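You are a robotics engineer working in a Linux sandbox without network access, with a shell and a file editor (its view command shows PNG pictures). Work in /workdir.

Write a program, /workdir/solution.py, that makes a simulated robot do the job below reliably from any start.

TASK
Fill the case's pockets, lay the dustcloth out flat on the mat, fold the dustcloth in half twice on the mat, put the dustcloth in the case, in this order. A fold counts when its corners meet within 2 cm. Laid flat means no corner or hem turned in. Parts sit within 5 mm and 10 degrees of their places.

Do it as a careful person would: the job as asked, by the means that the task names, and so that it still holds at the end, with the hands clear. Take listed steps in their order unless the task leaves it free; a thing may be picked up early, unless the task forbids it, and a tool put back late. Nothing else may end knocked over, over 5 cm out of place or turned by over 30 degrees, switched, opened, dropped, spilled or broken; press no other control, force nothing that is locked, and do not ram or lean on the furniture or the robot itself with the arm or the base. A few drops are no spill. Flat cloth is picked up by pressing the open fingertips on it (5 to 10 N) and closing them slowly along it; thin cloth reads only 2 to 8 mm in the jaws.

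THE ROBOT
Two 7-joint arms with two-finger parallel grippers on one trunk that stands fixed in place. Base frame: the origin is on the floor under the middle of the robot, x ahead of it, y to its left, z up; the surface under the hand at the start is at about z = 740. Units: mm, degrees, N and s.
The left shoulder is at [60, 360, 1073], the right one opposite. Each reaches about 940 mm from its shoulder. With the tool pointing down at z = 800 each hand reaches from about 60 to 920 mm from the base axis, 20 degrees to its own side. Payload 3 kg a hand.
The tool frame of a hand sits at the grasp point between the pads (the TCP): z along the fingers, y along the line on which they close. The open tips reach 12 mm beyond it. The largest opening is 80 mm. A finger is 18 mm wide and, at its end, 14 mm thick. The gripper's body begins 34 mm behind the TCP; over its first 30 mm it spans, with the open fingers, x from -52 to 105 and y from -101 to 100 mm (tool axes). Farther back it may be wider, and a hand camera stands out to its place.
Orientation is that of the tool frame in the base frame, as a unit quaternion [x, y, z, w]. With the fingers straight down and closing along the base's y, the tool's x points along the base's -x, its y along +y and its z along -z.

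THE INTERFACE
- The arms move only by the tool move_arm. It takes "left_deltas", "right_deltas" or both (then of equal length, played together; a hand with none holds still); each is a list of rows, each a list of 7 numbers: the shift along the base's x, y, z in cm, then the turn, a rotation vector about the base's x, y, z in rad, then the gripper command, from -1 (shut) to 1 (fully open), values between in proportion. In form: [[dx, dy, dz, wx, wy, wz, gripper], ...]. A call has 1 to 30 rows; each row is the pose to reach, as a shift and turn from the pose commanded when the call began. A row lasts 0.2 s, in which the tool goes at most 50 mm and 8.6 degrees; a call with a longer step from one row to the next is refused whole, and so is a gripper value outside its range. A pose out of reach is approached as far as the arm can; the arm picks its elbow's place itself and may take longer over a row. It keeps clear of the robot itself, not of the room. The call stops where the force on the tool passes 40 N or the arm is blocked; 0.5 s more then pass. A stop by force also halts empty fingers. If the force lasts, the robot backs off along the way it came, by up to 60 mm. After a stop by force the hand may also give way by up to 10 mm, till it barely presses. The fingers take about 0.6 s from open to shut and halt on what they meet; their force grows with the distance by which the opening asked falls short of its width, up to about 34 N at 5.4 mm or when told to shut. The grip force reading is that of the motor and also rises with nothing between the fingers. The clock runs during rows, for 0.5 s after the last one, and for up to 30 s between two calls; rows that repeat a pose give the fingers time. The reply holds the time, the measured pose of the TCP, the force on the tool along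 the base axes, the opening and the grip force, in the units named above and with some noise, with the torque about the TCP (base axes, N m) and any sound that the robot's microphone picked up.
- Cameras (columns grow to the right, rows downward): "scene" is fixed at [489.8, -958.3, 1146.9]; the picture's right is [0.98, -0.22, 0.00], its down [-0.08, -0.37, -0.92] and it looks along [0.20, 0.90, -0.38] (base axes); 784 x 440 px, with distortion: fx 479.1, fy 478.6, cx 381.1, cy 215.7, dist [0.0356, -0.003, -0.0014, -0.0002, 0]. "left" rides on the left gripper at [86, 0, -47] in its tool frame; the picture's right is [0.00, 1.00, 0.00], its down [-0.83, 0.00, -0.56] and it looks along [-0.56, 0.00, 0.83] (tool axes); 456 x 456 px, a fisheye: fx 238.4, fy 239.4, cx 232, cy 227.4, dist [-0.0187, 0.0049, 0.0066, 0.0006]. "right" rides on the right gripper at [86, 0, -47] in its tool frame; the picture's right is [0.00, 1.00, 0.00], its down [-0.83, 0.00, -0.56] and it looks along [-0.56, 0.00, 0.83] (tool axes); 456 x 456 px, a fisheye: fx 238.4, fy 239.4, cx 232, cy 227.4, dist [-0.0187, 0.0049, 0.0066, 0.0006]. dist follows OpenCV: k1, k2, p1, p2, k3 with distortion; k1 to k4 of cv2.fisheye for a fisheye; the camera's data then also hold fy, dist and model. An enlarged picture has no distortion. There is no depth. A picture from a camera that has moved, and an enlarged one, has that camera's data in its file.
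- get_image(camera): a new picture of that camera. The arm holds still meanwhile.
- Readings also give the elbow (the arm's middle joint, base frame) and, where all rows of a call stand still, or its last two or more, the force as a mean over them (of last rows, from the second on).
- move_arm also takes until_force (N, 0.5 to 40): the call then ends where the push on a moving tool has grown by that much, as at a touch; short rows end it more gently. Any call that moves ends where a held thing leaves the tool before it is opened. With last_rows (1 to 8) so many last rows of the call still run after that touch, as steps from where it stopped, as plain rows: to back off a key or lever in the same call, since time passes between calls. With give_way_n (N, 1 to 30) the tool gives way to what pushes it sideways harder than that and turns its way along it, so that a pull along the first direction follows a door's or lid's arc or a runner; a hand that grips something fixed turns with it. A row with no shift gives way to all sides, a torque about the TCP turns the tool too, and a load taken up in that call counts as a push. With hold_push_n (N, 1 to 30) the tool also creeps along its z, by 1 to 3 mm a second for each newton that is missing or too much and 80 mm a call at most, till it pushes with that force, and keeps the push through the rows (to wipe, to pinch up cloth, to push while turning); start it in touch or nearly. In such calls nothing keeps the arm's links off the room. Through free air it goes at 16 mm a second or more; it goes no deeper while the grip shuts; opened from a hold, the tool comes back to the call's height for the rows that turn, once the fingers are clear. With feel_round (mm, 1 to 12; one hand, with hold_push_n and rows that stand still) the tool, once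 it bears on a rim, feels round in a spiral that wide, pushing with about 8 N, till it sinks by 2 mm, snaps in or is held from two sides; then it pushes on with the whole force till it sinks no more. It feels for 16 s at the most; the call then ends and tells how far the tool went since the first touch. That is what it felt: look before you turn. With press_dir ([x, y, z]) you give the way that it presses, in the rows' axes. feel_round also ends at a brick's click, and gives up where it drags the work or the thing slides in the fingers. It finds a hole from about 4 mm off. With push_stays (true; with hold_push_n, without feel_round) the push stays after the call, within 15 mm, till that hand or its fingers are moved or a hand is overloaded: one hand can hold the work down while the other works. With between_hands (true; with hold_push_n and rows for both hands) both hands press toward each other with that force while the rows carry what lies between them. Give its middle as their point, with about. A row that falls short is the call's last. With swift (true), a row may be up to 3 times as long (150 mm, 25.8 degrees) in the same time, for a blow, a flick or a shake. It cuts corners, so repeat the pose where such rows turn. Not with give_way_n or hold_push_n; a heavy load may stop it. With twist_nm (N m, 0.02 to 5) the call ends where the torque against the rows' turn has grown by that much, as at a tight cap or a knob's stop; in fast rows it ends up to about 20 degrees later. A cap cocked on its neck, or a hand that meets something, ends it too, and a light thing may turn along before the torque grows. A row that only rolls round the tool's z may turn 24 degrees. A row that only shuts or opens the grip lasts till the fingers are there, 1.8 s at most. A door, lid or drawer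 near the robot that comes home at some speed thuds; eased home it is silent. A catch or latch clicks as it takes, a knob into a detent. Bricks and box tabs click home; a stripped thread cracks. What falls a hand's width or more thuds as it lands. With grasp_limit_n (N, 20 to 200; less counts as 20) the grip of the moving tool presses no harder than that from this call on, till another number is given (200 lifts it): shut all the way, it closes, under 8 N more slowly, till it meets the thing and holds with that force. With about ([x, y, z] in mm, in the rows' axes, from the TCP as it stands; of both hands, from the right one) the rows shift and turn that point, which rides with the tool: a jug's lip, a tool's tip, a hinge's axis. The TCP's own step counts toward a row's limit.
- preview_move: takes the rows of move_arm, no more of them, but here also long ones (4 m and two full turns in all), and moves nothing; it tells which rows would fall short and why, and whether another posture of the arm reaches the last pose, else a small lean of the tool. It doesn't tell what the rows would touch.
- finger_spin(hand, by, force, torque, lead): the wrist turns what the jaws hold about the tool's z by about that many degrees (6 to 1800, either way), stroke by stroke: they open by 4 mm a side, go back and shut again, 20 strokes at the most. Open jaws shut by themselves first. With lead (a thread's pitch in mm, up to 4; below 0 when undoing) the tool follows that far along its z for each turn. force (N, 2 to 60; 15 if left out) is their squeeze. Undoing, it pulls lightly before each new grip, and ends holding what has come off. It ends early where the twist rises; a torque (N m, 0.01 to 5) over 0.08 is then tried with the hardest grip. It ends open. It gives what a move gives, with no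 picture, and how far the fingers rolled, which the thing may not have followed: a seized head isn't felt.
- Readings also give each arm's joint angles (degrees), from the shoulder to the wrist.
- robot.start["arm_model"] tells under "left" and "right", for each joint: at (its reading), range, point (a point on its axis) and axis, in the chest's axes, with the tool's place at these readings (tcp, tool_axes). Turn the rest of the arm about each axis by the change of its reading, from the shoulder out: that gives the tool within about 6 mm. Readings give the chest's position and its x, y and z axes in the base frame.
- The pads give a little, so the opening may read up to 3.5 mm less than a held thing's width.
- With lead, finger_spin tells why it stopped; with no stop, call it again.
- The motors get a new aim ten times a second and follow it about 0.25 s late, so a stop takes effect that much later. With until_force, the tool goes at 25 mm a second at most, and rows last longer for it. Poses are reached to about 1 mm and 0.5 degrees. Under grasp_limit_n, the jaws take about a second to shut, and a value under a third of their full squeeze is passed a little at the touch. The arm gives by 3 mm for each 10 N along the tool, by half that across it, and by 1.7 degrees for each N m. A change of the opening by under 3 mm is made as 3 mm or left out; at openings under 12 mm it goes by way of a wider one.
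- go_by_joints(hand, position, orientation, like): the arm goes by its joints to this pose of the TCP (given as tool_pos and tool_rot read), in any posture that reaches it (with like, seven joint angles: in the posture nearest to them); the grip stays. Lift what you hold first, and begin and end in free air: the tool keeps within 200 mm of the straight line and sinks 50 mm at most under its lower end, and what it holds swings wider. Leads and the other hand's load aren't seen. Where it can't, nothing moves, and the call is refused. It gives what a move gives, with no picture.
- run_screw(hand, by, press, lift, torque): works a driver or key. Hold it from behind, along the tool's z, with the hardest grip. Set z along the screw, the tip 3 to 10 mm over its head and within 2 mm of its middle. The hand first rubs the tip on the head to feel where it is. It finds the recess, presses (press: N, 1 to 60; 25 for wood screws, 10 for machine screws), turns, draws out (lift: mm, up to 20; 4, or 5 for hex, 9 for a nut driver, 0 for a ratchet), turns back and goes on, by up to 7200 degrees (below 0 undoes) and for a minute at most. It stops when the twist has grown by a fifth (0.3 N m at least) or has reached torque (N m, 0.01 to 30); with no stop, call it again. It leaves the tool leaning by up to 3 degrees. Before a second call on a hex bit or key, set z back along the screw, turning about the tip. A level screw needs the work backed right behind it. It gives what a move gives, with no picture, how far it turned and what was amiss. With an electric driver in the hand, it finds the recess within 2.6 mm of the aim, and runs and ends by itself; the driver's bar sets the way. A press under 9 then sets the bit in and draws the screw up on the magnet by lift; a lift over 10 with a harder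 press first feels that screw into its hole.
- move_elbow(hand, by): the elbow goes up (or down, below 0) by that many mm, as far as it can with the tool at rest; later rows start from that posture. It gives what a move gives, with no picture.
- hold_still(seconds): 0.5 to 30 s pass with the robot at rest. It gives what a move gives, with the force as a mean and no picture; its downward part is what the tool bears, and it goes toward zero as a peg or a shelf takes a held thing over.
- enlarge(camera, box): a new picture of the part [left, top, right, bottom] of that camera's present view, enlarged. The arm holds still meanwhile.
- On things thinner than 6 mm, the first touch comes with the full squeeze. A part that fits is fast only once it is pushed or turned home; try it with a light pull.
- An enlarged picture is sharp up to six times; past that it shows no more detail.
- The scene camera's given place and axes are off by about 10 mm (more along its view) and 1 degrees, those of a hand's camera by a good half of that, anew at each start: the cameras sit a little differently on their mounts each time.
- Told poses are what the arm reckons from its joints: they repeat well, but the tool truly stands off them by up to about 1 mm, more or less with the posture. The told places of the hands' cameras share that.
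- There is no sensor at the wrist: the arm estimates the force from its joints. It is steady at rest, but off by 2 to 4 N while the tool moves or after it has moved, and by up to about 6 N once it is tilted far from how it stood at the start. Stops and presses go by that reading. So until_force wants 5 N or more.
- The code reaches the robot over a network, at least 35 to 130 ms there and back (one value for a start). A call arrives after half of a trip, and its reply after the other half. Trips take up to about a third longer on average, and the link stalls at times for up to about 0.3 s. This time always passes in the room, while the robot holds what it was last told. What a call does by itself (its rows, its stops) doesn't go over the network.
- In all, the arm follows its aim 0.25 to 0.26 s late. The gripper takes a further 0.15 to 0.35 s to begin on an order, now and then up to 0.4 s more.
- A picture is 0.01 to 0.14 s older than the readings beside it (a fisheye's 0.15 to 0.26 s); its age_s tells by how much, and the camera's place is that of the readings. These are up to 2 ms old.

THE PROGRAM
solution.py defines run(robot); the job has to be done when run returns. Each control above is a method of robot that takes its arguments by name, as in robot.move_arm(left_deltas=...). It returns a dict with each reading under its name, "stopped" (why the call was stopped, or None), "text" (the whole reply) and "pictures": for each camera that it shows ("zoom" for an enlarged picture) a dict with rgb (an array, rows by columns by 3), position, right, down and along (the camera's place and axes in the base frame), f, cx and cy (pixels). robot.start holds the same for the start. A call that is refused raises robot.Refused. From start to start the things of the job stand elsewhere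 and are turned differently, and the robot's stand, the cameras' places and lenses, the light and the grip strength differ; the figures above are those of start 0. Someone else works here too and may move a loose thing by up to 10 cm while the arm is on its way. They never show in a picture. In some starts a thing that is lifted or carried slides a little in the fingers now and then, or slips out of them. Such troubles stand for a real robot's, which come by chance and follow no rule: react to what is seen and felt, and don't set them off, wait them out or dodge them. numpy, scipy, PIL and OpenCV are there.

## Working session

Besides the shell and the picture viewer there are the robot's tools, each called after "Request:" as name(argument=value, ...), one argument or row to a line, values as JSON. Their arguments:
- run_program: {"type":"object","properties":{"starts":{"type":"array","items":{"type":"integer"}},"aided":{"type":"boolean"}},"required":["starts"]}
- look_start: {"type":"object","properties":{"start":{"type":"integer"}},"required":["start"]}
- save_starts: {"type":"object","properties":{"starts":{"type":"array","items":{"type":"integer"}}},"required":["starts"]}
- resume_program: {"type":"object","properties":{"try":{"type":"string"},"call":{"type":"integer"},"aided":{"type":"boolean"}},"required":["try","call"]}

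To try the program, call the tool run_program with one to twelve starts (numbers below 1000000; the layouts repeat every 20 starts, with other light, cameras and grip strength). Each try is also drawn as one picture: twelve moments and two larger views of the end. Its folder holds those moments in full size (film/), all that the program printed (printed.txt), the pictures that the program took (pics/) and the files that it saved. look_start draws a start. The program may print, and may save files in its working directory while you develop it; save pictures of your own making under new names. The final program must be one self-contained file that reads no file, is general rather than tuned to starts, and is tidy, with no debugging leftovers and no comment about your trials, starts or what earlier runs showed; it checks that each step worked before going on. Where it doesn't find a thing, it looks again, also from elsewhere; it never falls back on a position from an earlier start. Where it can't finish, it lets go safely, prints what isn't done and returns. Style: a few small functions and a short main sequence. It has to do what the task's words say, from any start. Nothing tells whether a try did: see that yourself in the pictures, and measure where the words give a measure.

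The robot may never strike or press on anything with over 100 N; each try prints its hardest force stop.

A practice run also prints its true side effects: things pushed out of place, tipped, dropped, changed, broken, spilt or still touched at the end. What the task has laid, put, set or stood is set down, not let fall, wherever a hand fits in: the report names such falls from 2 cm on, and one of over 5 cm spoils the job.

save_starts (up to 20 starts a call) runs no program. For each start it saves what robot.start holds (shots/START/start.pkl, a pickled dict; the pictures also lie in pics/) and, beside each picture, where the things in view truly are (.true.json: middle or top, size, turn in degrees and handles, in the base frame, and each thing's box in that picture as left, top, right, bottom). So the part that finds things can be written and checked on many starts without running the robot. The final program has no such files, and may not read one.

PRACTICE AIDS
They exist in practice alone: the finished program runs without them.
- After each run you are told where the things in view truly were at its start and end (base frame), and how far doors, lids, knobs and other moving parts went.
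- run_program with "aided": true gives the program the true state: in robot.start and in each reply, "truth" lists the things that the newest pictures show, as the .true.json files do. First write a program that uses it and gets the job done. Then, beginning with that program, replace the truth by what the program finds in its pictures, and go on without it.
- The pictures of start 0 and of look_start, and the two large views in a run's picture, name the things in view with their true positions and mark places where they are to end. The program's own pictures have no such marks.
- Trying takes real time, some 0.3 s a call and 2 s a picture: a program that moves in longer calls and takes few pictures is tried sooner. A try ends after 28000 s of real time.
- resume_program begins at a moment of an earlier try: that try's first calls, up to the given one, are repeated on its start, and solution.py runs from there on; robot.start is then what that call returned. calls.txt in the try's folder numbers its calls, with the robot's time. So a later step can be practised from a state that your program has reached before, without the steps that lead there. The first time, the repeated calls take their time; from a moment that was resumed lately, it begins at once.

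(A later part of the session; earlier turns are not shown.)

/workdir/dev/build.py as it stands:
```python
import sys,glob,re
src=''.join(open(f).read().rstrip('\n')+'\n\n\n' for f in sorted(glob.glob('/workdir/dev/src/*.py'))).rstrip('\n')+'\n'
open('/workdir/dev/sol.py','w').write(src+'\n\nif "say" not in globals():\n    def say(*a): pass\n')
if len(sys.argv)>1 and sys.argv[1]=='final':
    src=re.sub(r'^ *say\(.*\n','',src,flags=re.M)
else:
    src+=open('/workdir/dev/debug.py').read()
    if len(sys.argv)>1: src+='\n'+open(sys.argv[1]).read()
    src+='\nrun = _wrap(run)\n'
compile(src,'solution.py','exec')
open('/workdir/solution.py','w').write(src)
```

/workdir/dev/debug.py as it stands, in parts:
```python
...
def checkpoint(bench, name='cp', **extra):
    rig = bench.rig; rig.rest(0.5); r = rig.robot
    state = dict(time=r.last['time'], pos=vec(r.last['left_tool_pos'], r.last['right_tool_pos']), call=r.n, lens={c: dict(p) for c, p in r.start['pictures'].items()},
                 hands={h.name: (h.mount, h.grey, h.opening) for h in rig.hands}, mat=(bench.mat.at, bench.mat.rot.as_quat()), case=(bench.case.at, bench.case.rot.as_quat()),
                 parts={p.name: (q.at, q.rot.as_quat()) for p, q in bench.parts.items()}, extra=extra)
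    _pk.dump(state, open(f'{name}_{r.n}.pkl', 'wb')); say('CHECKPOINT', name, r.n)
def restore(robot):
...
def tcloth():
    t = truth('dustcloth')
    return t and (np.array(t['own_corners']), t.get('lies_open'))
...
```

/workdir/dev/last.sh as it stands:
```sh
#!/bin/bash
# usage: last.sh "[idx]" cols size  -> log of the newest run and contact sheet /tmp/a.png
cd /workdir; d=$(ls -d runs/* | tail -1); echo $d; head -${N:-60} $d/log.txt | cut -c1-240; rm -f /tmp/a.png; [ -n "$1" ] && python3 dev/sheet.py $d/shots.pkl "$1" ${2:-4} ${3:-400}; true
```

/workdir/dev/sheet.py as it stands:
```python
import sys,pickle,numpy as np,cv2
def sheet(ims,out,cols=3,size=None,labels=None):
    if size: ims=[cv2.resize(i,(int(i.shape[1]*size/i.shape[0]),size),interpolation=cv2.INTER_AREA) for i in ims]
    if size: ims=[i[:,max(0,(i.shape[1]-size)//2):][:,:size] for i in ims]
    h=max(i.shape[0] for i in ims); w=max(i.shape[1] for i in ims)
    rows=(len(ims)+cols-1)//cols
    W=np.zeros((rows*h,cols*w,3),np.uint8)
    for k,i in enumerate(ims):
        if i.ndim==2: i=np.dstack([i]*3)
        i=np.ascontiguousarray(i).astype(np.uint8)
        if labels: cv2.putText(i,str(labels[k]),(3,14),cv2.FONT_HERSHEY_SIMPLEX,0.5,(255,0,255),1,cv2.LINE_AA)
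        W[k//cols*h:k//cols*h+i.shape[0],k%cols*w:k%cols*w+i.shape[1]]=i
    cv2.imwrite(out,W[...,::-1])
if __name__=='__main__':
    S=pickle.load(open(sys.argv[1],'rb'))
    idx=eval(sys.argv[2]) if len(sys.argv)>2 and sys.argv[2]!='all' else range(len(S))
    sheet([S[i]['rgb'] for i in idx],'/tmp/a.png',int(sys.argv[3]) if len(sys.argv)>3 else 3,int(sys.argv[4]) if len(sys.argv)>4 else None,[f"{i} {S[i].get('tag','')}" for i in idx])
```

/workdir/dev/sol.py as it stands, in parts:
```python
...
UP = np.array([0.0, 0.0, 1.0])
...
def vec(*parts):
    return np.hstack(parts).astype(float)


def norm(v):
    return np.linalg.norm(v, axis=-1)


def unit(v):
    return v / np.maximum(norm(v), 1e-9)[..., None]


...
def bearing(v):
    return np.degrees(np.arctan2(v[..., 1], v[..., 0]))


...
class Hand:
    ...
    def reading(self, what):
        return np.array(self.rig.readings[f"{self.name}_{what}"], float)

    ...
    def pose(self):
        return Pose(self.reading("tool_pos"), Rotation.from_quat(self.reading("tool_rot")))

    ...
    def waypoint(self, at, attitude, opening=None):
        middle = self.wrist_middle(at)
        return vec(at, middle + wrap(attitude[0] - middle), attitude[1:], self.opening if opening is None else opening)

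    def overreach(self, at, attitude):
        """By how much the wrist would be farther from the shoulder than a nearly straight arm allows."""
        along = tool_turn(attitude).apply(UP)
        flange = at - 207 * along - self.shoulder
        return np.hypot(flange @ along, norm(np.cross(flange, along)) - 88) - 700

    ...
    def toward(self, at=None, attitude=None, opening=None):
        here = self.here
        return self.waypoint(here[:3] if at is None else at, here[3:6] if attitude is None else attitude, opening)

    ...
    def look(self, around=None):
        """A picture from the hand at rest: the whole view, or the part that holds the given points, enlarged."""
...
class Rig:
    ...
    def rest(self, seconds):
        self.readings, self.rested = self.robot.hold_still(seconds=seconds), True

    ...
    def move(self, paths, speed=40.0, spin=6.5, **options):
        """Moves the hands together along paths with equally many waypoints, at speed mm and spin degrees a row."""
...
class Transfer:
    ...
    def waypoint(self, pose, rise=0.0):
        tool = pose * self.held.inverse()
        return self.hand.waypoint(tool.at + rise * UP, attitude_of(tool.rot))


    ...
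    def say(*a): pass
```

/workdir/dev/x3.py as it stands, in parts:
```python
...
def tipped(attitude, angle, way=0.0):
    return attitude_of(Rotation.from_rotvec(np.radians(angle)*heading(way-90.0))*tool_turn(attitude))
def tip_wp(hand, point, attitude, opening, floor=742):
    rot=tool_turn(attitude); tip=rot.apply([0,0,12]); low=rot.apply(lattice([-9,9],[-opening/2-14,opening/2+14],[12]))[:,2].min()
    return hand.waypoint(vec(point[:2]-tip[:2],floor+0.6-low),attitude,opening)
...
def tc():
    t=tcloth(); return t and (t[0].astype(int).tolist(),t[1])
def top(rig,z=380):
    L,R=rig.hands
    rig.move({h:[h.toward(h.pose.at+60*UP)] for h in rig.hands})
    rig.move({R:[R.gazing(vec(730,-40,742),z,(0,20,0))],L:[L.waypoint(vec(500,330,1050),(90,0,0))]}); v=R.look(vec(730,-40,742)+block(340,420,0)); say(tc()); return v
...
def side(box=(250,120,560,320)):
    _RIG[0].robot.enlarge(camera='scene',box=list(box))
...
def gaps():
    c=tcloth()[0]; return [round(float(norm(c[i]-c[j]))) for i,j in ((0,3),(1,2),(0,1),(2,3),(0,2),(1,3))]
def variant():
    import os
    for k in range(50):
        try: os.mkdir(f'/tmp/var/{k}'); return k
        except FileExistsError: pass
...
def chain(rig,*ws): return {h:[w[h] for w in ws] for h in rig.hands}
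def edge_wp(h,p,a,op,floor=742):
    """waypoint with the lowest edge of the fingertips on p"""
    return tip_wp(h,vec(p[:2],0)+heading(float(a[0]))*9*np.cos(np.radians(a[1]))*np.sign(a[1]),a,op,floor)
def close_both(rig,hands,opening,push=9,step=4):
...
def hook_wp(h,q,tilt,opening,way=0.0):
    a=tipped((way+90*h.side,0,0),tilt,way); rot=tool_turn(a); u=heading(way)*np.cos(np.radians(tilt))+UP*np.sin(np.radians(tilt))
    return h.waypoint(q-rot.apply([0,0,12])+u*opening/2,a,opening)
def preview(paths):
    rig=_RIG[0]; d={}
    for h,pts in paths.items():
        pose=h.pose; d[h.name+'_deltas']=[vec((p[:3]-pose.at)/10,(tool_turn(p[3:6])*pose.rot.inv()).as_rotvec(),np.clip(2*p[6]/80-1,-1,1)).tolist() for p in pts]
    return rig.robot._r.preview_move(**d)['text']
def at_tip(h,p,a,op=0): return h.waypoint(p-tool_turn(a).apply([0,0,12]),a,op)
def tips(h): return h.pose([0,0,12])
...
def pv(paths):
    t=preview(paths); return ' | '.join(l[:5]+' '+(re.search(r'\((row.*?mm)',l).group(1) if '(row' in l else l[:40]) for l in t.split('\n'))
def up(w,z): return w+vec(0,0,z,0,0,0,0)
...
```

View /tmp/a.png

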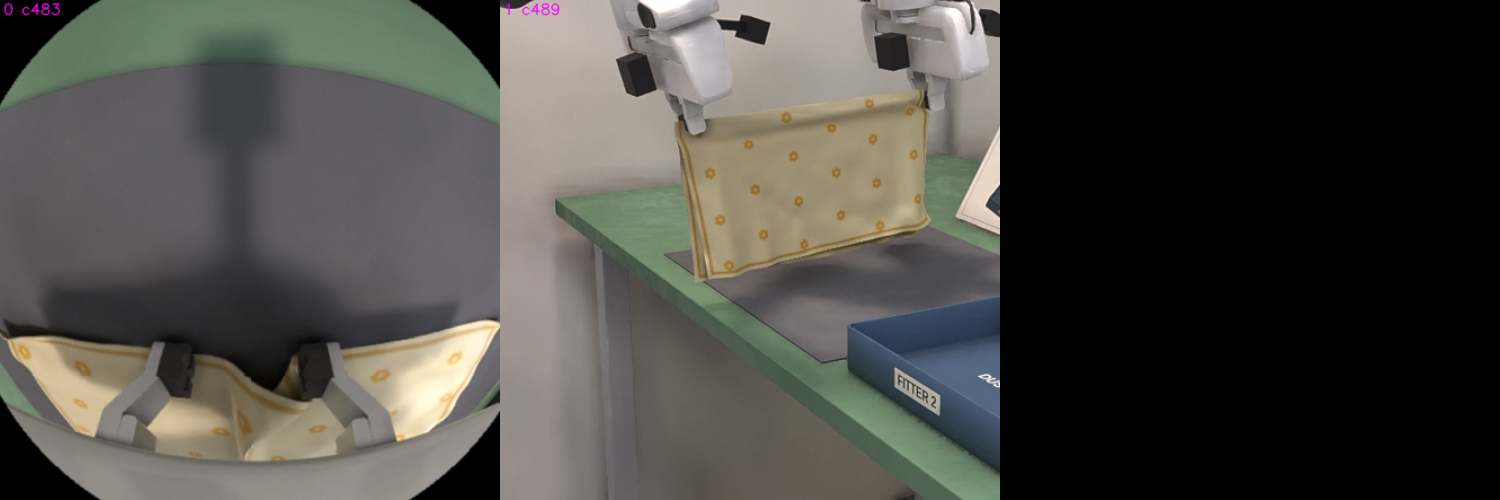

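```bash
cd /workdir; cat dev/xp.py > dev/x3.py; cat >> dev/x3.py <<'EOF'
def ends():
    c=tcloth()[0]; o=np.argsort(c[:,0]); return c,o,c[o[:2]].mean(0),c[o[2:]].mean(0)
def run(robot):
    bench=restore(robot); rig=bench.rig; L,R=rig.hands; v=variant(); say('variant',v,tc())
    c,o,near,far=ends(); nl,nr=sorted(c[o[:2]],key=lambda p:-p[1])
    ps={L:nl+[45,-60,0],R:nr+[45,60,0]}
    ws={h:tip_wp(h,p,(0,10,0),0) for h,p in ps.items()}
    ws={h:tip_wp(h,p,(90*h.side,0,0),0) for h,p in ps.items()}
    rig.move({h:[up(w,120),up(w,8)] for h,w in ws.items()}); rig.move({h:[up(w,0)] for h,w in ws.items()},speed=2)
    rig.move({h:[h.toward()]*2+[h.toward(h.pose.at+[526-q[0],0,0])] for h,q in ((L,nl),(R,nr))},speed=8,hold_push_n=4,press_dir=[0,0,-1])
    rig.move({h:[h.toward(h.pose.at+50*UP,opening=44)] for h in rig.hands},speed=20); rig.rest(0.5); say(tc())
    c,o,near,far=ends(); u=unit(vec((far-near)[:2],0)); f=bearing(u)
    off=vec(0,2,0)
    wl=edge_wp(L,near+12*u+off,(f,12,0),44,740.5); wr=edge_wp(R,far-10*u+off,(f,9,0),44); say(R.overreach(wr[:3],wr[3:6]))
    rig.move({R:[up(wr,60)+vec(0,-100,0,0,0,0,0)],L:[up(wl,60)+vec(0,100,0,0,0,0,0)]})
    rig.move({L:[up(wl,40),up(wl,7)],R:[up(wr,40),up(wr,7)]}); rig.move({L:[up(wl,-.5)],R:[up(wr,-.5)]},speed=1.5); R.look(); L.look()
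    close_both(rig,[L,R],44); say(tc())
    span=norm(tips(R)-tips(L)); say(tips(L),tips(R))
    def P(y,z,tipL,tip,ll=12,lr=9,x=510): return {L:at_tip(L,vec(x,y,z),tipped((0,ll,0),tipL,90)),R:at_tip(R,vec(x+span,y,z),tipped((0,lr,0),tip,90))}
    rig.move(chain(rig,P(-30,935,0,0)),speed=14)
    rig.move({R:[R.toward(R.pose.at+[25,0,0])]},speed=2,until_force=5); rig.rest(0.5)
    span=norm(tips(R)-tips(L))-2; say('span',span,tc(),gaps()); side((200,100,500,350)); checkpoint(bench,'cpx',span=span)
    ws=P(115,930,10,25,lr=14),P(100,905,14,25,lr=14),P(-40,778,16,20),P(-100,752,16,18)
    say(pv(chain(rig,*ws)))
    rig.move(chain(rig,ws[0]),speed=14,spin=3); rig.rest(1); say(tc(),gaps())
    rig.move(chain(rig,*ws[1:]),speed=10,spin=3); say(tc(),gaps()); side((200,100,500,350))
    rig.move({h:[h.toward(opening=20)]*2+[h.toward(h.pose.at+[0,-22,15],opening=20),h.toward(h.pose.at+[0,-25,80],opening=20)] for h in rig.hands},speed=10)
    rig.move({L:[L.waypoint(vec(500,300,950),(0,15,0))]})
    top(rig); say('FOLD1',gaps()); checkpoint(bench,'cpx')
EOF
rm -rf /tmp/var; mkdir /tmp/var; python3 dev/build.py dev/x3.py
```

```text
(no output)
```

Request:
resume_program(
  try="036_start4",
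  call=471,
  aided=true,
)

```text
start 4: the program ran to its end; ended at 863 s after 30 calls; force stops 0; side effects: none; picture: runs/087_start4/film.png
truly, at the start (base frame, mm): grease pot middle [625.0, 47.0, 763.0], turned 94.0 degrees; thread lock bottle middle [718.0, 119.0, 782.0], turned 86.0 degrees; tape roll middle [808.0, -160.0, 754.0], turned -58.0 degrees; wax stick middle [802.0, 55.0, 773.0], turned -166.0 degrees; bit box middle [664.0, -173.0, 756.0], turned 96.0 degrees; short screwdriver middle [761.0, -34.0, 756.0], turned -142.0 degrees; dustcloth middle [804.0, 258.0, 764.0], its own corners [[733.0, 298.0, 741.0], [778.0, 188.0, 740.0], [819.0, 167.0, 741.0], [877.0, 369.0, 743.0]], 24% lying open; mat top [745.0, -50.0, 742.0], turned -90.0 degrees; case top [676.0, -410.0, 744.0], turned -90.0 degrees
truly, at the end (base frame, mm): grease pot middle [888.0, -325.0, 793.0], turned 45.0 degrees; thread lock bottle middle [894.0, -399.0, 812.0], turned 52.0 degrees; tape roll middle [814.0, -332.0, 784.0], turned -87.0 degrees; wax stick middle [814.0, -404.0, 803.0], turned 169.0 degrees; bit box middle [812.0, -482.0, 786.0], turned 90.0 degrees; short screwdriver middle [891.0, -480.0, 794.0], turned 135.0 degrees; dustcloth middle [686.0, -51.0, 743.0], its own corners [[546.0, 129.0, 743.0], [531.0, -216.0, 743.0], [823.0, -229.0, 748.0], [839.0, 118.0, 749.0]], 99% lying open; mat top [745.0, -50.0, 742.0], turned -90.0 degrees; case top [676.0, -410.0, 744.0], turned -90.0 degrees; leaflet middle [1067.0, -87.0, 873.0], turned -91.0 degrees
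```

```bash
cd /workdir; dev/last.sh all 3 500 | cut -c1-320 | head -40
```

```text
runs/087_start4
restored /workdir/runs/036_start4/cpx_471.pkl 0.4358898943540915
[471 t806.9] variant 0 ([[568, 128, 745], [585, -222, 746], [877, -210, 748], [861, 140, 749]], 1.0)
[476 t818.5] ([[545, 129, 743], [536, -222, 743], [823, -229, 748], [839, 119, 750]], 0.99)
[476 t818.5] 21.3
   [text] 479 ['right hand (row 5: the arm would meet the other arm; short by 4.0 mm and 0.0 degrees)']
   [text] 483 ['right handm can: row 4 (row 4: the arm is stretched; short by 0.0 mm and 0.0 degrees)']
[484 t829.6] closed dt 3.3 WIDTH [43.9 44.2] [0. 0.]
[484 t829.6] ([[546, 129, 743], [531, -216, 743], [823, -229, 748], [839, 119, 750]], 0.99)
[484 t829.6] [561.7 -44.7 753.8] [828.7 -53.  755.2]
[487 t837.2] span 290.3 ([[546, 129, 743], [531, -216, 743], [823, -229, 748], [839, 119, 750]], 0.99) [293, 292, 345, 348, 453, 455]
[489 t838.3] CHECKPOINT cpx 489
[489 t838.3] every every row is in reach
[491 t842.9] ([[546, 129, 743], [531, -216, 743], [823, -229, 748], [839, 119, 750]], 0.99) [293, 292, 345, 348, 453, 455]
[492 t849.5] ([[546, 129, 743], [531, -216, 743], [823, -229, 748], [839, 119, 750]], 0.99) [293, 292, 345, 348, 453, 455]
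[499 t861.5] ([[546, 129, 743], [531, -216, 743], [823, -229, 748], [839, 118, 749]], 0.99)
[499 t861.5] FOLD1 [293, 292, 345, 347, 453, 454]
[500 t862.6] CHECKPOINT cpx 500
real 35 cpu 2
```

View /tmp/a.png

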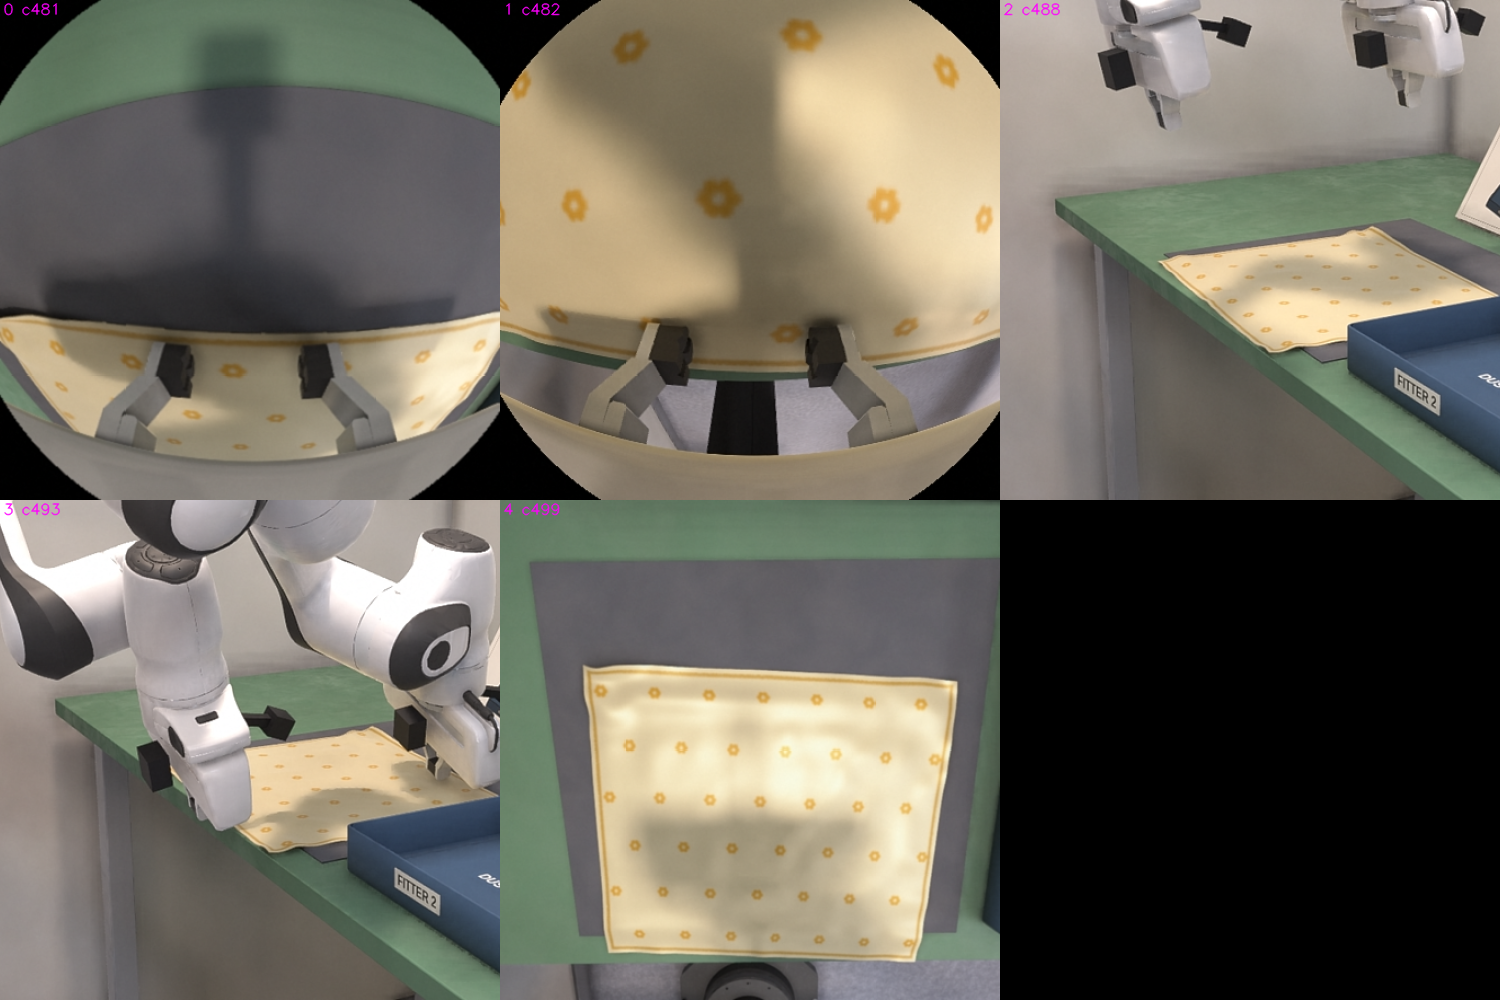

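```bash
cd /workdir && python3 - <<'EOF'
s=open('dev/x3.py').read()
a=s.index("    c,o,near,far=ends(); nl,nr"); b=s.index("    c,o,near,far=ends(); u=unit")
s=s[:a]+'''    for k in range(3):
        c,o,near,far=ends(); nl,nr=sorted(c[o[:2]],key=lambda p:-p[1])
        if max(abs(nl[0]-523),abs(nr[0]-523))<6: break
        ps={L:nl+[70,-55,0],R:nr+[70,55,0]}
        ws={h:tip_wp(h,p,(90*h.side,0,0),30) for h,p in ps.items()}
        rig.move({h:[up(w,max(30,h.pose.at[2]-760)),up(w,8)] for h,w in ws.items()}); rig.move({h:[up(w,-.5)] for h,w in ws.items()},speed=2)
        rig.move({h:[h.toward()]*4+[h.toward(h.pose.at+[523-q[0],0,0])]*2 for h,q in ((L,nl),(R,nr))},speed=6,hold_push_n=6,press_dir=[0,0,-1])
        rig.move({h:[h.toward(h.pose.at+50*UP,opening=44)] for h in rig.hands},speed=20); rig.rest(0.5); say(tc())
'''+s[b:]
s=s.replace("wr=edge_wp(R,far-10*u+off,(f,9,0),44)","wr=edge_wp(R,far-10*u+off,(f,11,0),44)")
open('dev/x3.py','w').write(s)
EOF
rm -rf /tmp/var; mkdir /tmp/var; python3 dev/build.py dev/x3.py
```

```text
(no output)
```

Request:
resume_program(
  try="036_start4",
  call=471,
  aided=true,
)

```text
start 4: the program ran to its end; ended at 889 s after 40 calls; force stops 0; side effects: none; picture: runs/088_start4/film.png
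truly, at the start (base frame, mm): grease pot middle [625.0, 47.0, 763.0], turned 94.0 degrees; thread lock bottle middle [718.0, 119.0, 782.0], turned 86.0 degrees; tape roll middle [808.0, -160.0, 754.0], turned -58.0 degrees; wax stick middle [802.0, 55.0, 773.0], turned -166.0 degrees; bit box middle [664.0, -173.0, 756.0], turned 96.0 degrees; short screwdriver middle [761.0, -34.0, 756.0], turned -142.0 degrees; dustcloth middle [804.0, 258.0, 764.0], its own corners [[733.0, 298.0, 741.0], [778.0, 188.0, 740.0], [819.0, 167.0, 741.0], [877.0, 369.0, 743.0]], 24% lying open; mat top [745.0, -50.0, 742.0], turned -90.0 degrees; case top [676.0, -410.0, 744.0], turned -90.0 degrees
truly, at the end (base frame, mm): grease pot middle [888.0, -325.0, 793.0], turned 45.0 degrees; thread lock bottle middle [894.0, -399.0, 812.0], turned 52.0 degrees; tape roll middle [814.0, -332.0, 784.0], turned -87.0 degrees; wax stick middle [814.0, -404.0, 803.0], turned 169.0 degrees; bit box middle [812.0, -482.0, 786.0], turned 90.0 degrees; short screwdriver middle [891.0, -480.0, 794.0], turned 135.0 degrees; dustcloth middle [641.0, -23.0, 741.0], its own corners [[510.0, 58.0, 709.0], [518.0, 57.0, 707.0], [784.0, 53.0, 743.0], [778.0, 54.0, 766.0]], 47% lying open; mat top [745.0, -50.0, 742.0], turned -90.0 degrees; case top [676.0, -410.0, 744.0], turned -90.0 degrees; leaflet middle [1067.0, -87.0, 873.0], turned -91.0 degrees
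```

```bash
cd /workdir; dev/last.sh all 3 500 | cut -c1-320 | head -40
```

```text
runs/088_start4
restored /workdir/runs/036_start4/cpx_471.pkl 0.4358898943540915
[471 t806.9] variant 0 ([[568, 128, 745], [585, -222, 746], [877, -210, 748], [861, 140, 749]], 1.0)
[476 t821.3] ([[537, 131, 742], [527, -219, 743], [815, -225, 748], [830, 123, 750]], 0.99)
[481 t828.7] ([[537, 131, 742], [527, -219, 743], [815, -225, 748], [830, 123, 750]], 0.99)
[486 t836.3] ([[532, 131, 742], [527, -219, 743], [815, -225, 748], [825, 124, 749]], 0.99)
[486 t836.3] 7.2
[494 t856.5] closed dt 12.1 WIDTH [2. 2.] [2. 2.]
[494 t856.5] ([[528, 111, 743], [526, -202, 743], [818, -207, 749], [822, 112, 750]], 0.93)
[494 t856.5] [549.9 -42.2 751.7] [818.5 -48.9 753. ]
[497 t863.4] span 274.8 ([[499, -30, 772], [502, -37, 773], [784, -34, 775], [783, -18, 772]], 0.06) [284, 282, 8, 16, 285, 282]
[499 t864.5] CHECKPOINT cpx 499
[499 t864.5] every every row is in reach
[501 t868.9] ([[495, 120, 766], [498, 112, 767], [782, 118, 770], [782, 133, 770]], 0.07) [287, 284, 9, 15, 287, 285]
[502 t875.4] ([[503, 59, 714], [510, 57, 710], [784, 53, 743], [778, 54, 766]], 0.47) [280, 276, 8, 24, 283, 274]
[509 t887.6] ([[510, 58, 709], [518, 57, 707], [784, 53, 743], [778, 54, 766]], 0.47)
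[509 t887.6] FOLD1 [274, 268, 8, 24, 276, 267]
[510 t888.7] CHECKPOINT cpx 510
real 91 cpu 2
```

View /tmp/a.png

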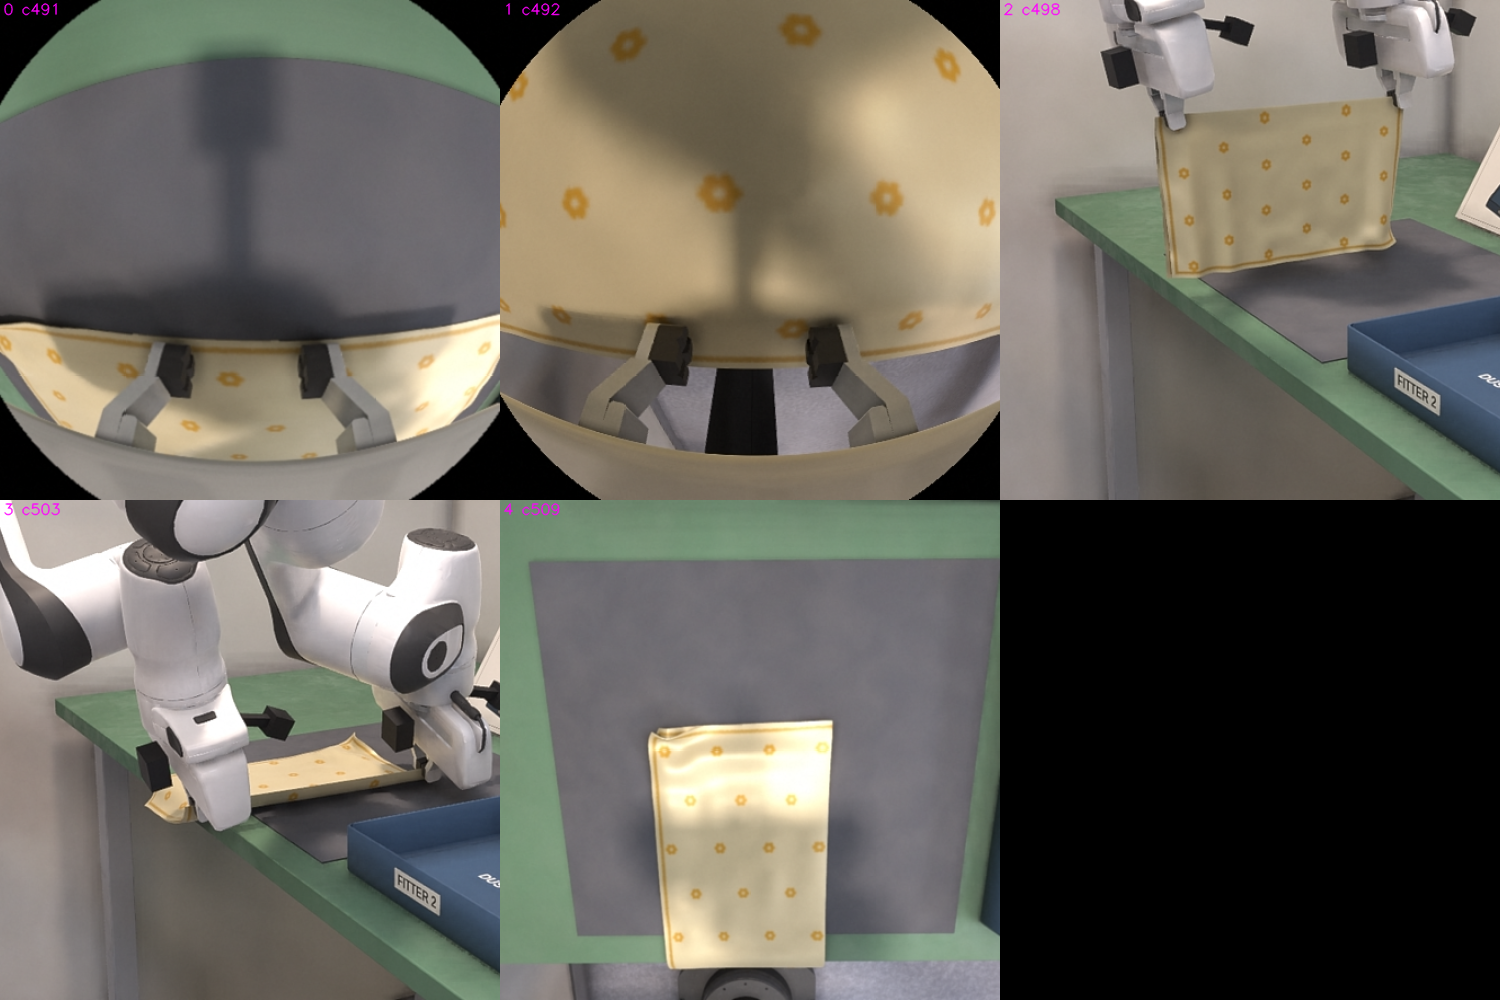

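```bash
cd /workdir
cat >> dev/xp.py <<'EOF'
def ends():
    c=tcloth()[0]; o=np.argsort(c[:,0]); return c,o,c[o[:2]].mean(0),c[o[2:]].mean(0)
EOF
cat dev/xp.py > dev/x3.py; cat >> dev/x3.py <<'EOF'
def run(robot):
    bench=restore(robot); rig=bench.rig; L,R=rig.hands; v=variant(); say('variant',v,tc())
    span=bench.extra['span']
    def P(y,z,tipL,tip,ll=12,lr=9,x=527): return {L:at_tip(L,vec(x,y,z),tipped((0,ll,0),tipL,90)),R:at_tip(R,vec(x+span,y,z),tipped((0,lr,0),tip,90))}
    ws=P(115,930,10,25,lr=14),P(100,905,14,25,lr=14),P(-40,778,16,20),P(-90,752,16,18)
    say(pv(chain(rig,*ws)))
    rig.move(chain(rig,ws[0]),speed=14,spin=3); rig.rest(1); say(tc(),gaps())
    rig.move(chain(rig,*ws[1:]),speed=10,spin=3); say(tc(),gaps())
    rig.move({h:[h.toward(opening=20)]*2+[h.toward(h.pose.at+[0,-22,15],opening=20),h.toward(h.pose.at+[0,-25,80],opening=20)] for h in rig.hands},speed=10)
    rig.move({L:[L.waypoint(vec(500,300,950),(0,15,0))]})
    top(rig); say('FOLD1',gaps()); checkpoint(bench,'cpx')
    c,o,near,far=ends(); ys={L:near[1]-14,R:-104+14}; T=60; YAW=25
    H=lambda x,z,op=60,t=T,out=0: {h:hook_wp(h,vec(x,ys[h]+out*h.side,z),t,op,float(-YAW*h.side)) for h in rig.hands}
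    ws=H(470,880,t=30,out=120),H(480,760,out=30),H(490,710),H(519,710),H(519,728)
    say(pv(chain(rig,*ws)))
    rig.move(chain(rig,*ws[:3]),speed=30); say(L.reading('joint angles'),L.reading('elbow'),R.reading('joint angles'),R.reading('elbow'))
    rig.move(chain(rig,*ws[3:]),speed=10); L.look(); R.look()
    rig.move(chain(rig,H(522,728),H(522,743)),speed=5)
    rig.move(chain(rig,*[H(522,743,o) for o in (50,40,30,20,10,0,0,0)])); say('width',L.reading('width'),R.reading('width'),tc(),gaps()); L.look(); R.look()
    checkpoint(bench,'cpx',far=far)
EOF
rm -rf /tmp/var; mkdir /tmp/var; python3 dev/build.py dev/x3.py
```

```text
(no output)
```

Request:
resume_program(
  try="088_start4",
  call=499,
  aided=true,
)

```text
start 4: the program crashed; ended at 898 s after 13 calls; force stops 0; side effects: none; picture: runs/089_start4/film.png
truly, at the start (base frame, mm): grease pot middle [625.0, 47.0, 763.0], turned 94.0 degrees; thread lock bottle middle [718.0, 119.0, 782.0], turned 86.0 degrees; tape roll middle [808.0, -160.0, 754.0], turned -58.0 degrees; wax stick middle [802.0, 55.0, 773.0], turned -166.0 degrees; bit box middle [664.0, -173.0, 756.0], turned 96.0 degrees; short screwdriver middle [761.0, -34.0, 756.0], turned -142.0 degrees; dustcloth middle [804.0, 258.0, 764.0], its own corners [[733.0, 298.0, 741.0], [778.0, 188.0, 740.0], [819.0, 167.0, 741.0], [877.0, 369.0, 743.0]], 24% lying open; mat top [745.0, -50.0, 742.0], turned -90.0 degrees; case top [676.0, -410.0, 744.0], turned -90.0 degrees
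truly, at the end (base frame, mm): grease pot middle [888.0, -325.0, 793.0], turned 45.0 degrees; thread lock bottle middle [894.0, -399.0, 812.0], turned 52.0 degrees; tape roll middle [814.0, -332.0, 784.0], turned -87.0 degrees; wax stick middle [814.0, -404.0, 803.0], turned 169.0 degrees; bit box middle [812.0, -482.0, 786.0], turned 90.0 degrees; short screwdriver middle [891.0, -480.0, 794.0], turned 135.0 degrees; dustcloth middle [657.0, -12.0, 743.0], its own corners [[509.0, 71.0, 736.0], [513.0, 67.0, 729.0], [802.0, 69.0, 743.0], [800.0, 70.0, 754.0]], 52% lying open; mat top [745.0, -50.0, 742.0], turned -90.0 degrees; case top [676.0, -410.0, 744.0], turned -90.0 degrees; blue kit case middle [750.0, -410.0, 763.0], turned -90.0 degrees
Traceback (most recent call last):
  File "solution.py", line 925, in run
    try: fn(rec)
         ~~^^^^^
  File "solution.py", line 1157, in run
    rig.move(chain(rig,*ws[:3]),speed=30); say(L.reading('joint angles'),L.reading('elbow'),R.reading('joint angles'),R.reading('elbow'))
    ~~~~~~~~^^^^^^^^^^^^^^^^^^^^^^^^^^^^^
  File "solution.py", line 347, in move
    raise Mishap("a pose was out of reach")
<run_path>.Mishap: a pose was out of reach
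```

```bash
cd /workdir; dev/last.sh all 3 500 | cut -c1-320 | head -40
```

```text
runs/089_start4
restored /workdir/runs/088_start4/cpx_499.pkl 0.31622776601685365
[499 t864.5] variant 0 ([[499, -30, 772], [502, -37, 773], [784, -34, 775], [783, -17, 772]], 0.06)
[499 t864.5] every every row is in reach
[501 t869.0] ([[512, 119, 766], [515, 112, 767], [799, 118, 770], [798, 134, 770]], 0.07) [286, 284, 8, 16, 287, 284]
[502 t875.3] ([[509, 71, 737], [513, 68, 729], [802, 69, 743], [800, 70, 753]], 0.49) [291, 289, 9, 10, 293, 288]
[508 t887.4] ([[509, 71, 736], [513, 67, 729], [802, 69, 743], [800, 70, 754]], 0.52)
[508 t887.4] FOLD1 [292, 289, 9, 11, 293, 288]
[509 t888.5] CHECKPOINT cpx 509
[509 t888.5] left  row 2: joint 2, 5 at its end (1 is at the shoulder); short by 24.0 mm | right row 2: joint 5 at its end (1 is at the shoulder); short by 32.0 mm
   [text] 510 ['right hand(row 18: the arm would meet the other arm; short by 4.0 mm and 1.0 degrees)']
real 32 cpu 2
```

View /tmp/a.png

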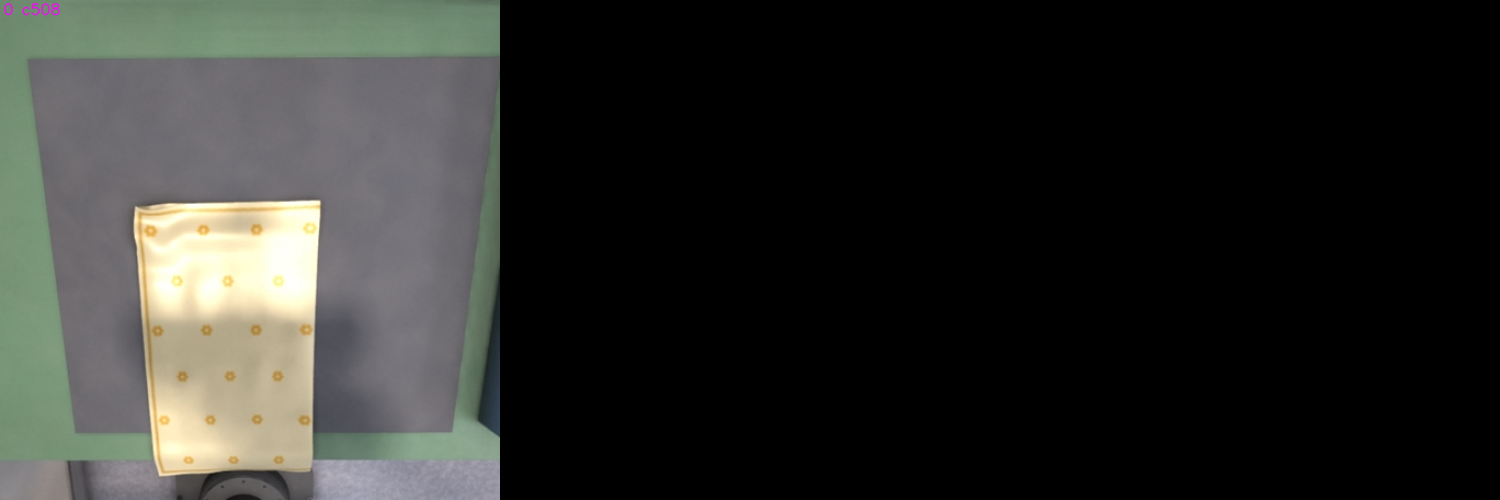

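```bash
cd /workdir
cat dev/xp.py > dev/x3.py; cat >> dev/x3.py <<'EOF'
def fine(ws,n):
    return [{h:a[h]+(b[h]-a[h])*k/m for h in a} for a,b,m in zip(ws,ws[1:],n) for k in range(1,m+1)]
def run(robot):
    bench=restore(robot); rig=bench.rig; L,R=rig.hands
    c,o,near,far=ends(); ys={L:near[1]-14,R:-104+14}
    rig.move({h:[h.waypoint(vec(500,ys[h]+150*h.side,900),(90*h.side,0,0))] for h in rig.hands})
    say(L.reading('joint angles'),L.reading('elbow'),R.reading('joint angles'),R.reading('elbow'))
    for T in (40,48,56):
      for YAW in (0,12,25,40,55):
        H=lambda x,z,op=60,t=T,out=0: {h:hook_wp(h,vec(x,ys[h]+out*h.side,z),t,op,float(-YAW*h.side)) for h in rig.hands}
        ws=fine([{h:h.here for h in rig.hands},H(500,800,out=100),H(490,710,out=60),H(519,710),H(522,743),H(522,743,0)],[14,6,5,3,1])
        t=preview(chain(rig,*ws))
        say(T,YAW,' | '.join(re.sub(r' hand would fall short: row|degrees|another posture.*|\(1 is at the shoulder\)','',l)[:150] for l in t.split('\n')))
EOF
rm -rf /tmp/var; mkdir /tmp/var; python3 dev/build.py dev/x3.py
```

```text
(no output)
```

Request:
resume_program(
  try="089_start4",
  call=509,
  aided=true,
)

```text
start 4: the program ran to its end; ended at 893 s after 16 calls; force stops 0; side effects: none; picture: runs/090_start4/film.png
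truly, at the start (base frame, mm): grease pot middle [625.0, 47.0, 763.0], turned 94.0 degrees; thread lock bottle middle [718.0, 119.0, 782.0], turned 86.0 degrees; tape roll middle [808.0, -160.0, 754.0], turned -58.0 degrees; wax stick middle [802.0, 55.0, 773.0], turned -166.0 degrees; bit box middle [664.0, -173.0, 756.0], turned 96.0 degrees; short screwdriver middle [761.0, -34.0, 756.0], turned -142.0 degrees; dustcloth middle [804.0, 258.0, 764.0], its own corners [[733.0, 298.0, 741.0], [778.0, 188.0, 740.0], [819.0, 167.0, 741.0], [877.0, 369.0, 743.0]], 24% lying open; mat top [745.0, -50.0, 742.0], turned -90.0 degrees; case top [676.0, -410.0, 744.0], turned -90.0 degrees
truly, at the end (base frame, mm): grease pot middle [888.0, -325.0, 793.0], turned 45.0 degrees; thread lock bottle middle [894.0, -399.0, 812.0], turned 52.0 degrees; tape roll middle [814.0, -332.0, 784.0], turned -87.0 degrees; wax stick middle [814.0, -404.0, 803.0], turned 169.0 degrees; bit box middle [812.0, -482.0, 786.0], turned 90.0 degrees; short screwdriver middle [891.0, -480.0, 794.0], turned 135.0 degrees; dustcloth middle [657.0, -12.0, 743.0], its own corners [[509.0, 71.0, 736.0], [513.0, 67.0, 729.0], [802.0, 69.0, 743.0], [800.0, 70.0, 754.0]], 52% lying open; mat top [745.0, -50.0, 742.0], turned -90.0 degrees; case top [676.0, -410.0, 744.0], turned -90.0 degrees; blue kit case middle [750.0, -410.0, 763.0], turned -90.0 degrees
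```

```bash
cd /workdir; grep -v '\[text\]' runs/090*/log.txt | cut -c1-330 | head -40
```

```text
restored /workdir/runs/089_start4/cpx_509.pkl 1.4000000000000288
[510 t891.2] [-18.2   4.1  37.2 143.6  -4.5  33.4 -67.3] [ 159.1  340.2 1384. ] [-13.6   2.   28.6 145.6  -1.4  32.9 -73.6] [ 149.9 -340.9 1385.9]
[510 t891.2] 40 0 every row is in reach
[510 t891.2] 40 12 every row is in reach
[510 t891.2] 40 25 right 13, 14, 15, 16, 17, 18, 19, 20, 21, 22, 23, 24, 25, 26, 27, 28, 29 (row 13: joint 6 at its end ; short by 6.0 mm and 3.0 ; 
[510 t891.2] 40 40 right 14, 15, 16, 17, 18, 19, 20, 21, 22, 23, 24, 25, 26, 27, 28, 29 (row 14: joint 6 at its end ; short by 6.0 mm and 3.0 ; 
[510 t891.2] 40 55 left 18, 19, 20, 21, 22, 23, 24, 29 (row 18: joint 6 at its end ; short by 5.0 mm and 0.0 ;  | right 19, 20, 21, 22, 23, 24 (row 19: joint 6 at its end ; short by 6.0 mm and 0.0 ; 
[510 t891.2] 48 0 every row is in reach
[510 t891.2] 48 12 every row is in reach
[510 t891.2] 48 25 right 19, 20, 21, 22 (row 19: joint 5 at its end ; short by 7.0 mm and 0.0 ; 
[510 t891.2] 48 40 right 12, 13, 14, 15, 16, 17, 18, 19, 20, 21, 22, 23, 24, 25, 26, 27, 28, 29 (row 12: joint 6 at its end ; short by 9.0 mm and 6.0 ; 
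[510 t891.2] 48 55 left 15, 16, 17, 18, 19, 20, 21, 22, 23, 24, 25, 26, 27, 28, 29 (row 15: joint 6 at its end ; short by 12.0 mm and 0.0 ;  | right 17, 18, 19, 20, 21, 22, 23, 24, 25, 26, 27, 28, 29 (row 17: joint 6 at its end ; short by 18.0 mm and 0.0 ; 
[510 t891.2] 56 0 every row is in reach
[510 t891.2] 56 12 every row is in reach
[510 t891.2] 56 25 left 15, 16, 17, 18, 19, 20, 21, 22, 23, 24, 25, 26, 27, 28, 29 (row 15: joint 5 at its end ; short by 17.0 mm and 2.0 ; no clear posture reaches the  | right 15, 16, 17, 18, 19, 20, 21, 22, 23, 24, 25, 26, 27, 28, 29 (row 15: joint 2, 5 at its end ; short by 17.0 mm and 2.0 ; no clear posture reaches 
[510 t891.2] 56 40 left 17, 18, 19, 20, 21, 22, 23, 24, 25, 26, 27, 28, 29 (row 17: joint 2, 5 at its end ; short by 10.0 mm and 1.0 ; no clear posture reaches the last  | right 10, 11, 12, 13, 14, 15, 16, 17, 18, 19, 20, 21, 22, 23, 24, 25, 26, 27, 28, 29 (row 10: joint 6 at its end ; short by 6.0 mm and 5.0 ; no clear 
[510 t891.2] 56 55 left 10, 11, 12, 13, 14, 15, 16, 17, 18, 19, 20, 21, 22, 23, 24, 25, 26, 27, 28, 29 (row 10: joint 6 at its end ; short by 5.0 mm and 4.0 ;  | right 11, 12, 13, 14, 15, 16, 17, 18, 19, 20, 21, 22, 23, 24, 25, 26, 27, 28, 29 (row 11: joint 6 at its end ; short by 7.0 mm and 6.0 ; 
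real 6 cpu 1
```

```bash
cd /workdir
cat dev/xp.py > dev/x3.py; cat >> dev/x3.py <<'EOF'
def run(robot):
    bench=restore(robot); rig=bench.rig; L,R=rig.hands
    c,o,near,far=ends(); ys={L:near[1]-14,R:-98+15}; T=50; YAW=5
    J=lambda: say(L.reading('joint angles'),L.reading('elbow'),R.reading('joint angles'),R.reading('elbow'))
    rig.move({h:[h.waypoint(vec(500,ys[h]+150*h.side,900),(90*h.side,0,0))] for h in rig.hands})
    H=lambda x,z,op=60,t=T,out=0: {h:hook_wp(h,vec(x,ys[h]+out*h.side,z),t,op,float(-YAW*h.side)) for h in rig.hands}
    rig.move(chain(rig,H(490,790,out=100),H(480,712,out=30)),speed=30); J()
    rig.move(chain(rig,H(500,708),H(523,708),H(523,722)),speed=10); L.look(); R.look()
    rig.move(chain(rig,H(524,743)),speed=5); L.look(); R.look()
    rig.move(chain(rig,*[H(524,743,o) for o in (50,40,30,20,10,0,0,0)])); say('width',L.reading('width'),R.reading('width'),tc(),gaps()); L.look(); R.look(); J()
    checkpoint(bench,'cpx',far=far,ys=(ys[L],ys[R]))
    x0=tips(L)[0]; xe=2*far[0]-291-x0-6; say(x0,xe)
    def F(s,z,t): return {h:at_tip(h,vec(x0+s*(xe-x0),ys[h],z),tipped(tipped((90*h.side,0,0),t,0),YAW*np.sin(np.radians(T)),-90*h.side)) for h in rig.hands}
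    ws=F(0.03,775,48),F(0.2,825,35),F(0.45,850,15),F(0.7,825,0),F(0.9,782,-8),F(1,762,-8)
    say(pv(chain(rig,*ws)))
    rig.move(chain(rig,*ws[:3]),speed=12,spin=4); say(tc()); side((200,100,500,350)); J()
    rig.move(chain(rig,*ws[3:]),speed=10,spin=4); say(tc(),gaps()); side((200,100,500,350)); R.look()
    rig.move({h:[h.toward(opening=20)]*3+[h.toward(h.pose.at+[4,0,35],opening=20),h.toward(h.pose.at+[-10,30*h.side,90],opening=20)] for h in rig.hands},speed=8)
    rig.move({L:[L.waypoint(vec(500,300,950),(90,0,0))]})
    top(rig); say('FOLD2',gaps()); side((200,100,500,350)); checkpoint(bench,'cpx')
EOF
rm -rf /tmp/var; mkdir /tmp/var; python3 dev/build.py dev/x3.py
```

```text
(no output)
```

Request:
resume_program(
  try="089_start4",
  call=509,
  aided=true,
)

```text
start 4: the program crashed; ended at 922 s after 24 calls; force stops 0; side effects: none; picture: runs/091_start4/film.png
truly, at the start (base frame, mm): grease pot middle [625.0, 47.0, 763.0], turned 94.0 degrees; thread lock bottle middle [718.0, 119.0, 782.0], turned 86.0 degrees; tape roll middle [808.0, -160.0, 754.0], turned -58.0 degrees; wax stick middle [802.0, 55.0, 773.0], turned -166.0 degrees; bit box middle [664.0, -173.0, 756.0], turned 96.0 degrees; short screwdriver middle [761.0, -34.0, 756.0], turned -142.0 degrees; dustcloth middle [804.0, 258.0, 764.0], its own corners [[733.0, 298.0, 741.0], [778.0, 188.0, 740.0], [819.0, 167.0, 741.0], [877.0, 369.0, 743.0]], 24% lying open; mat top [745.0, -50.0, 742.0], turned -90.0 degrees; case top [676.0, -410.0, 744.0], turned -90.0 degrees
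truly, at the end (base frame, mm): grease pot middle [888.0, -325.0, 793.0], turned 45.0 degrees; thread lock bottle middle [894.0, -399.0, 812.0], turned 52.0 degrees; tape roll middle [814.0, -332.0, 784.0], turned -87.0 degrees; wax stick middle [814.0, -404.0, 803.0], turned 169.0 degrees; bit box middle [812.0, -482.0, 786.0], turned 90.0 degrees; short screwdriver middle [891.0, -480.0, 794.0], turned 135.0 degrees; dustcloth middle [736.0, -13.0, 745.0], its own corners [[813.0, 69.0, 749.0], [808.0, 67.0, 755.0], [802.0, 69.0, 743.0], [801.0, 69.0, 743.0]], 26% lying open; mat top [745.0, -50.0, 742.0], turned -90.0 degrees; case top [676.0, -410.0, 744.0], turned -90.0 degrees; leaflet middle [1067.0, -87.0, 873.0], turned -91.0 degrees; blue kit case middle [750.0, -410.0, 763.0], turned -90.0 degrees
Traceback (most recent call last):
  File "solution.py", line 925, in run
    try: fn(rec)
         ~~^^^^^
  File "solution.py", line 1160, in run
    rig.move({L:[L.waypoint(vec(500,300,950),(90,0,0))]})
    ~~~~~~~~^^^^^^^^^^^^^^^^^^^^^^^^^^^^^^^^^^^^^^^^^^^^^
  File "solution.py", line 344, in move
    if not self.play(dict(zip(paths, chunk.swapaxes(0, 1))), **options):
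           ~~~~~~~~~^^^^^^^^^^^^^^^^^^^^^^^^^^^^^^^^^^^^^^^^^^^^^^^^^^^
  File "solution.py", line 331, in play
    raise Mishap(stop)
<run_path>.Mishap: stopped in row 7 (left hand): the arm was blocked; the commanded pose is now the measured one
```

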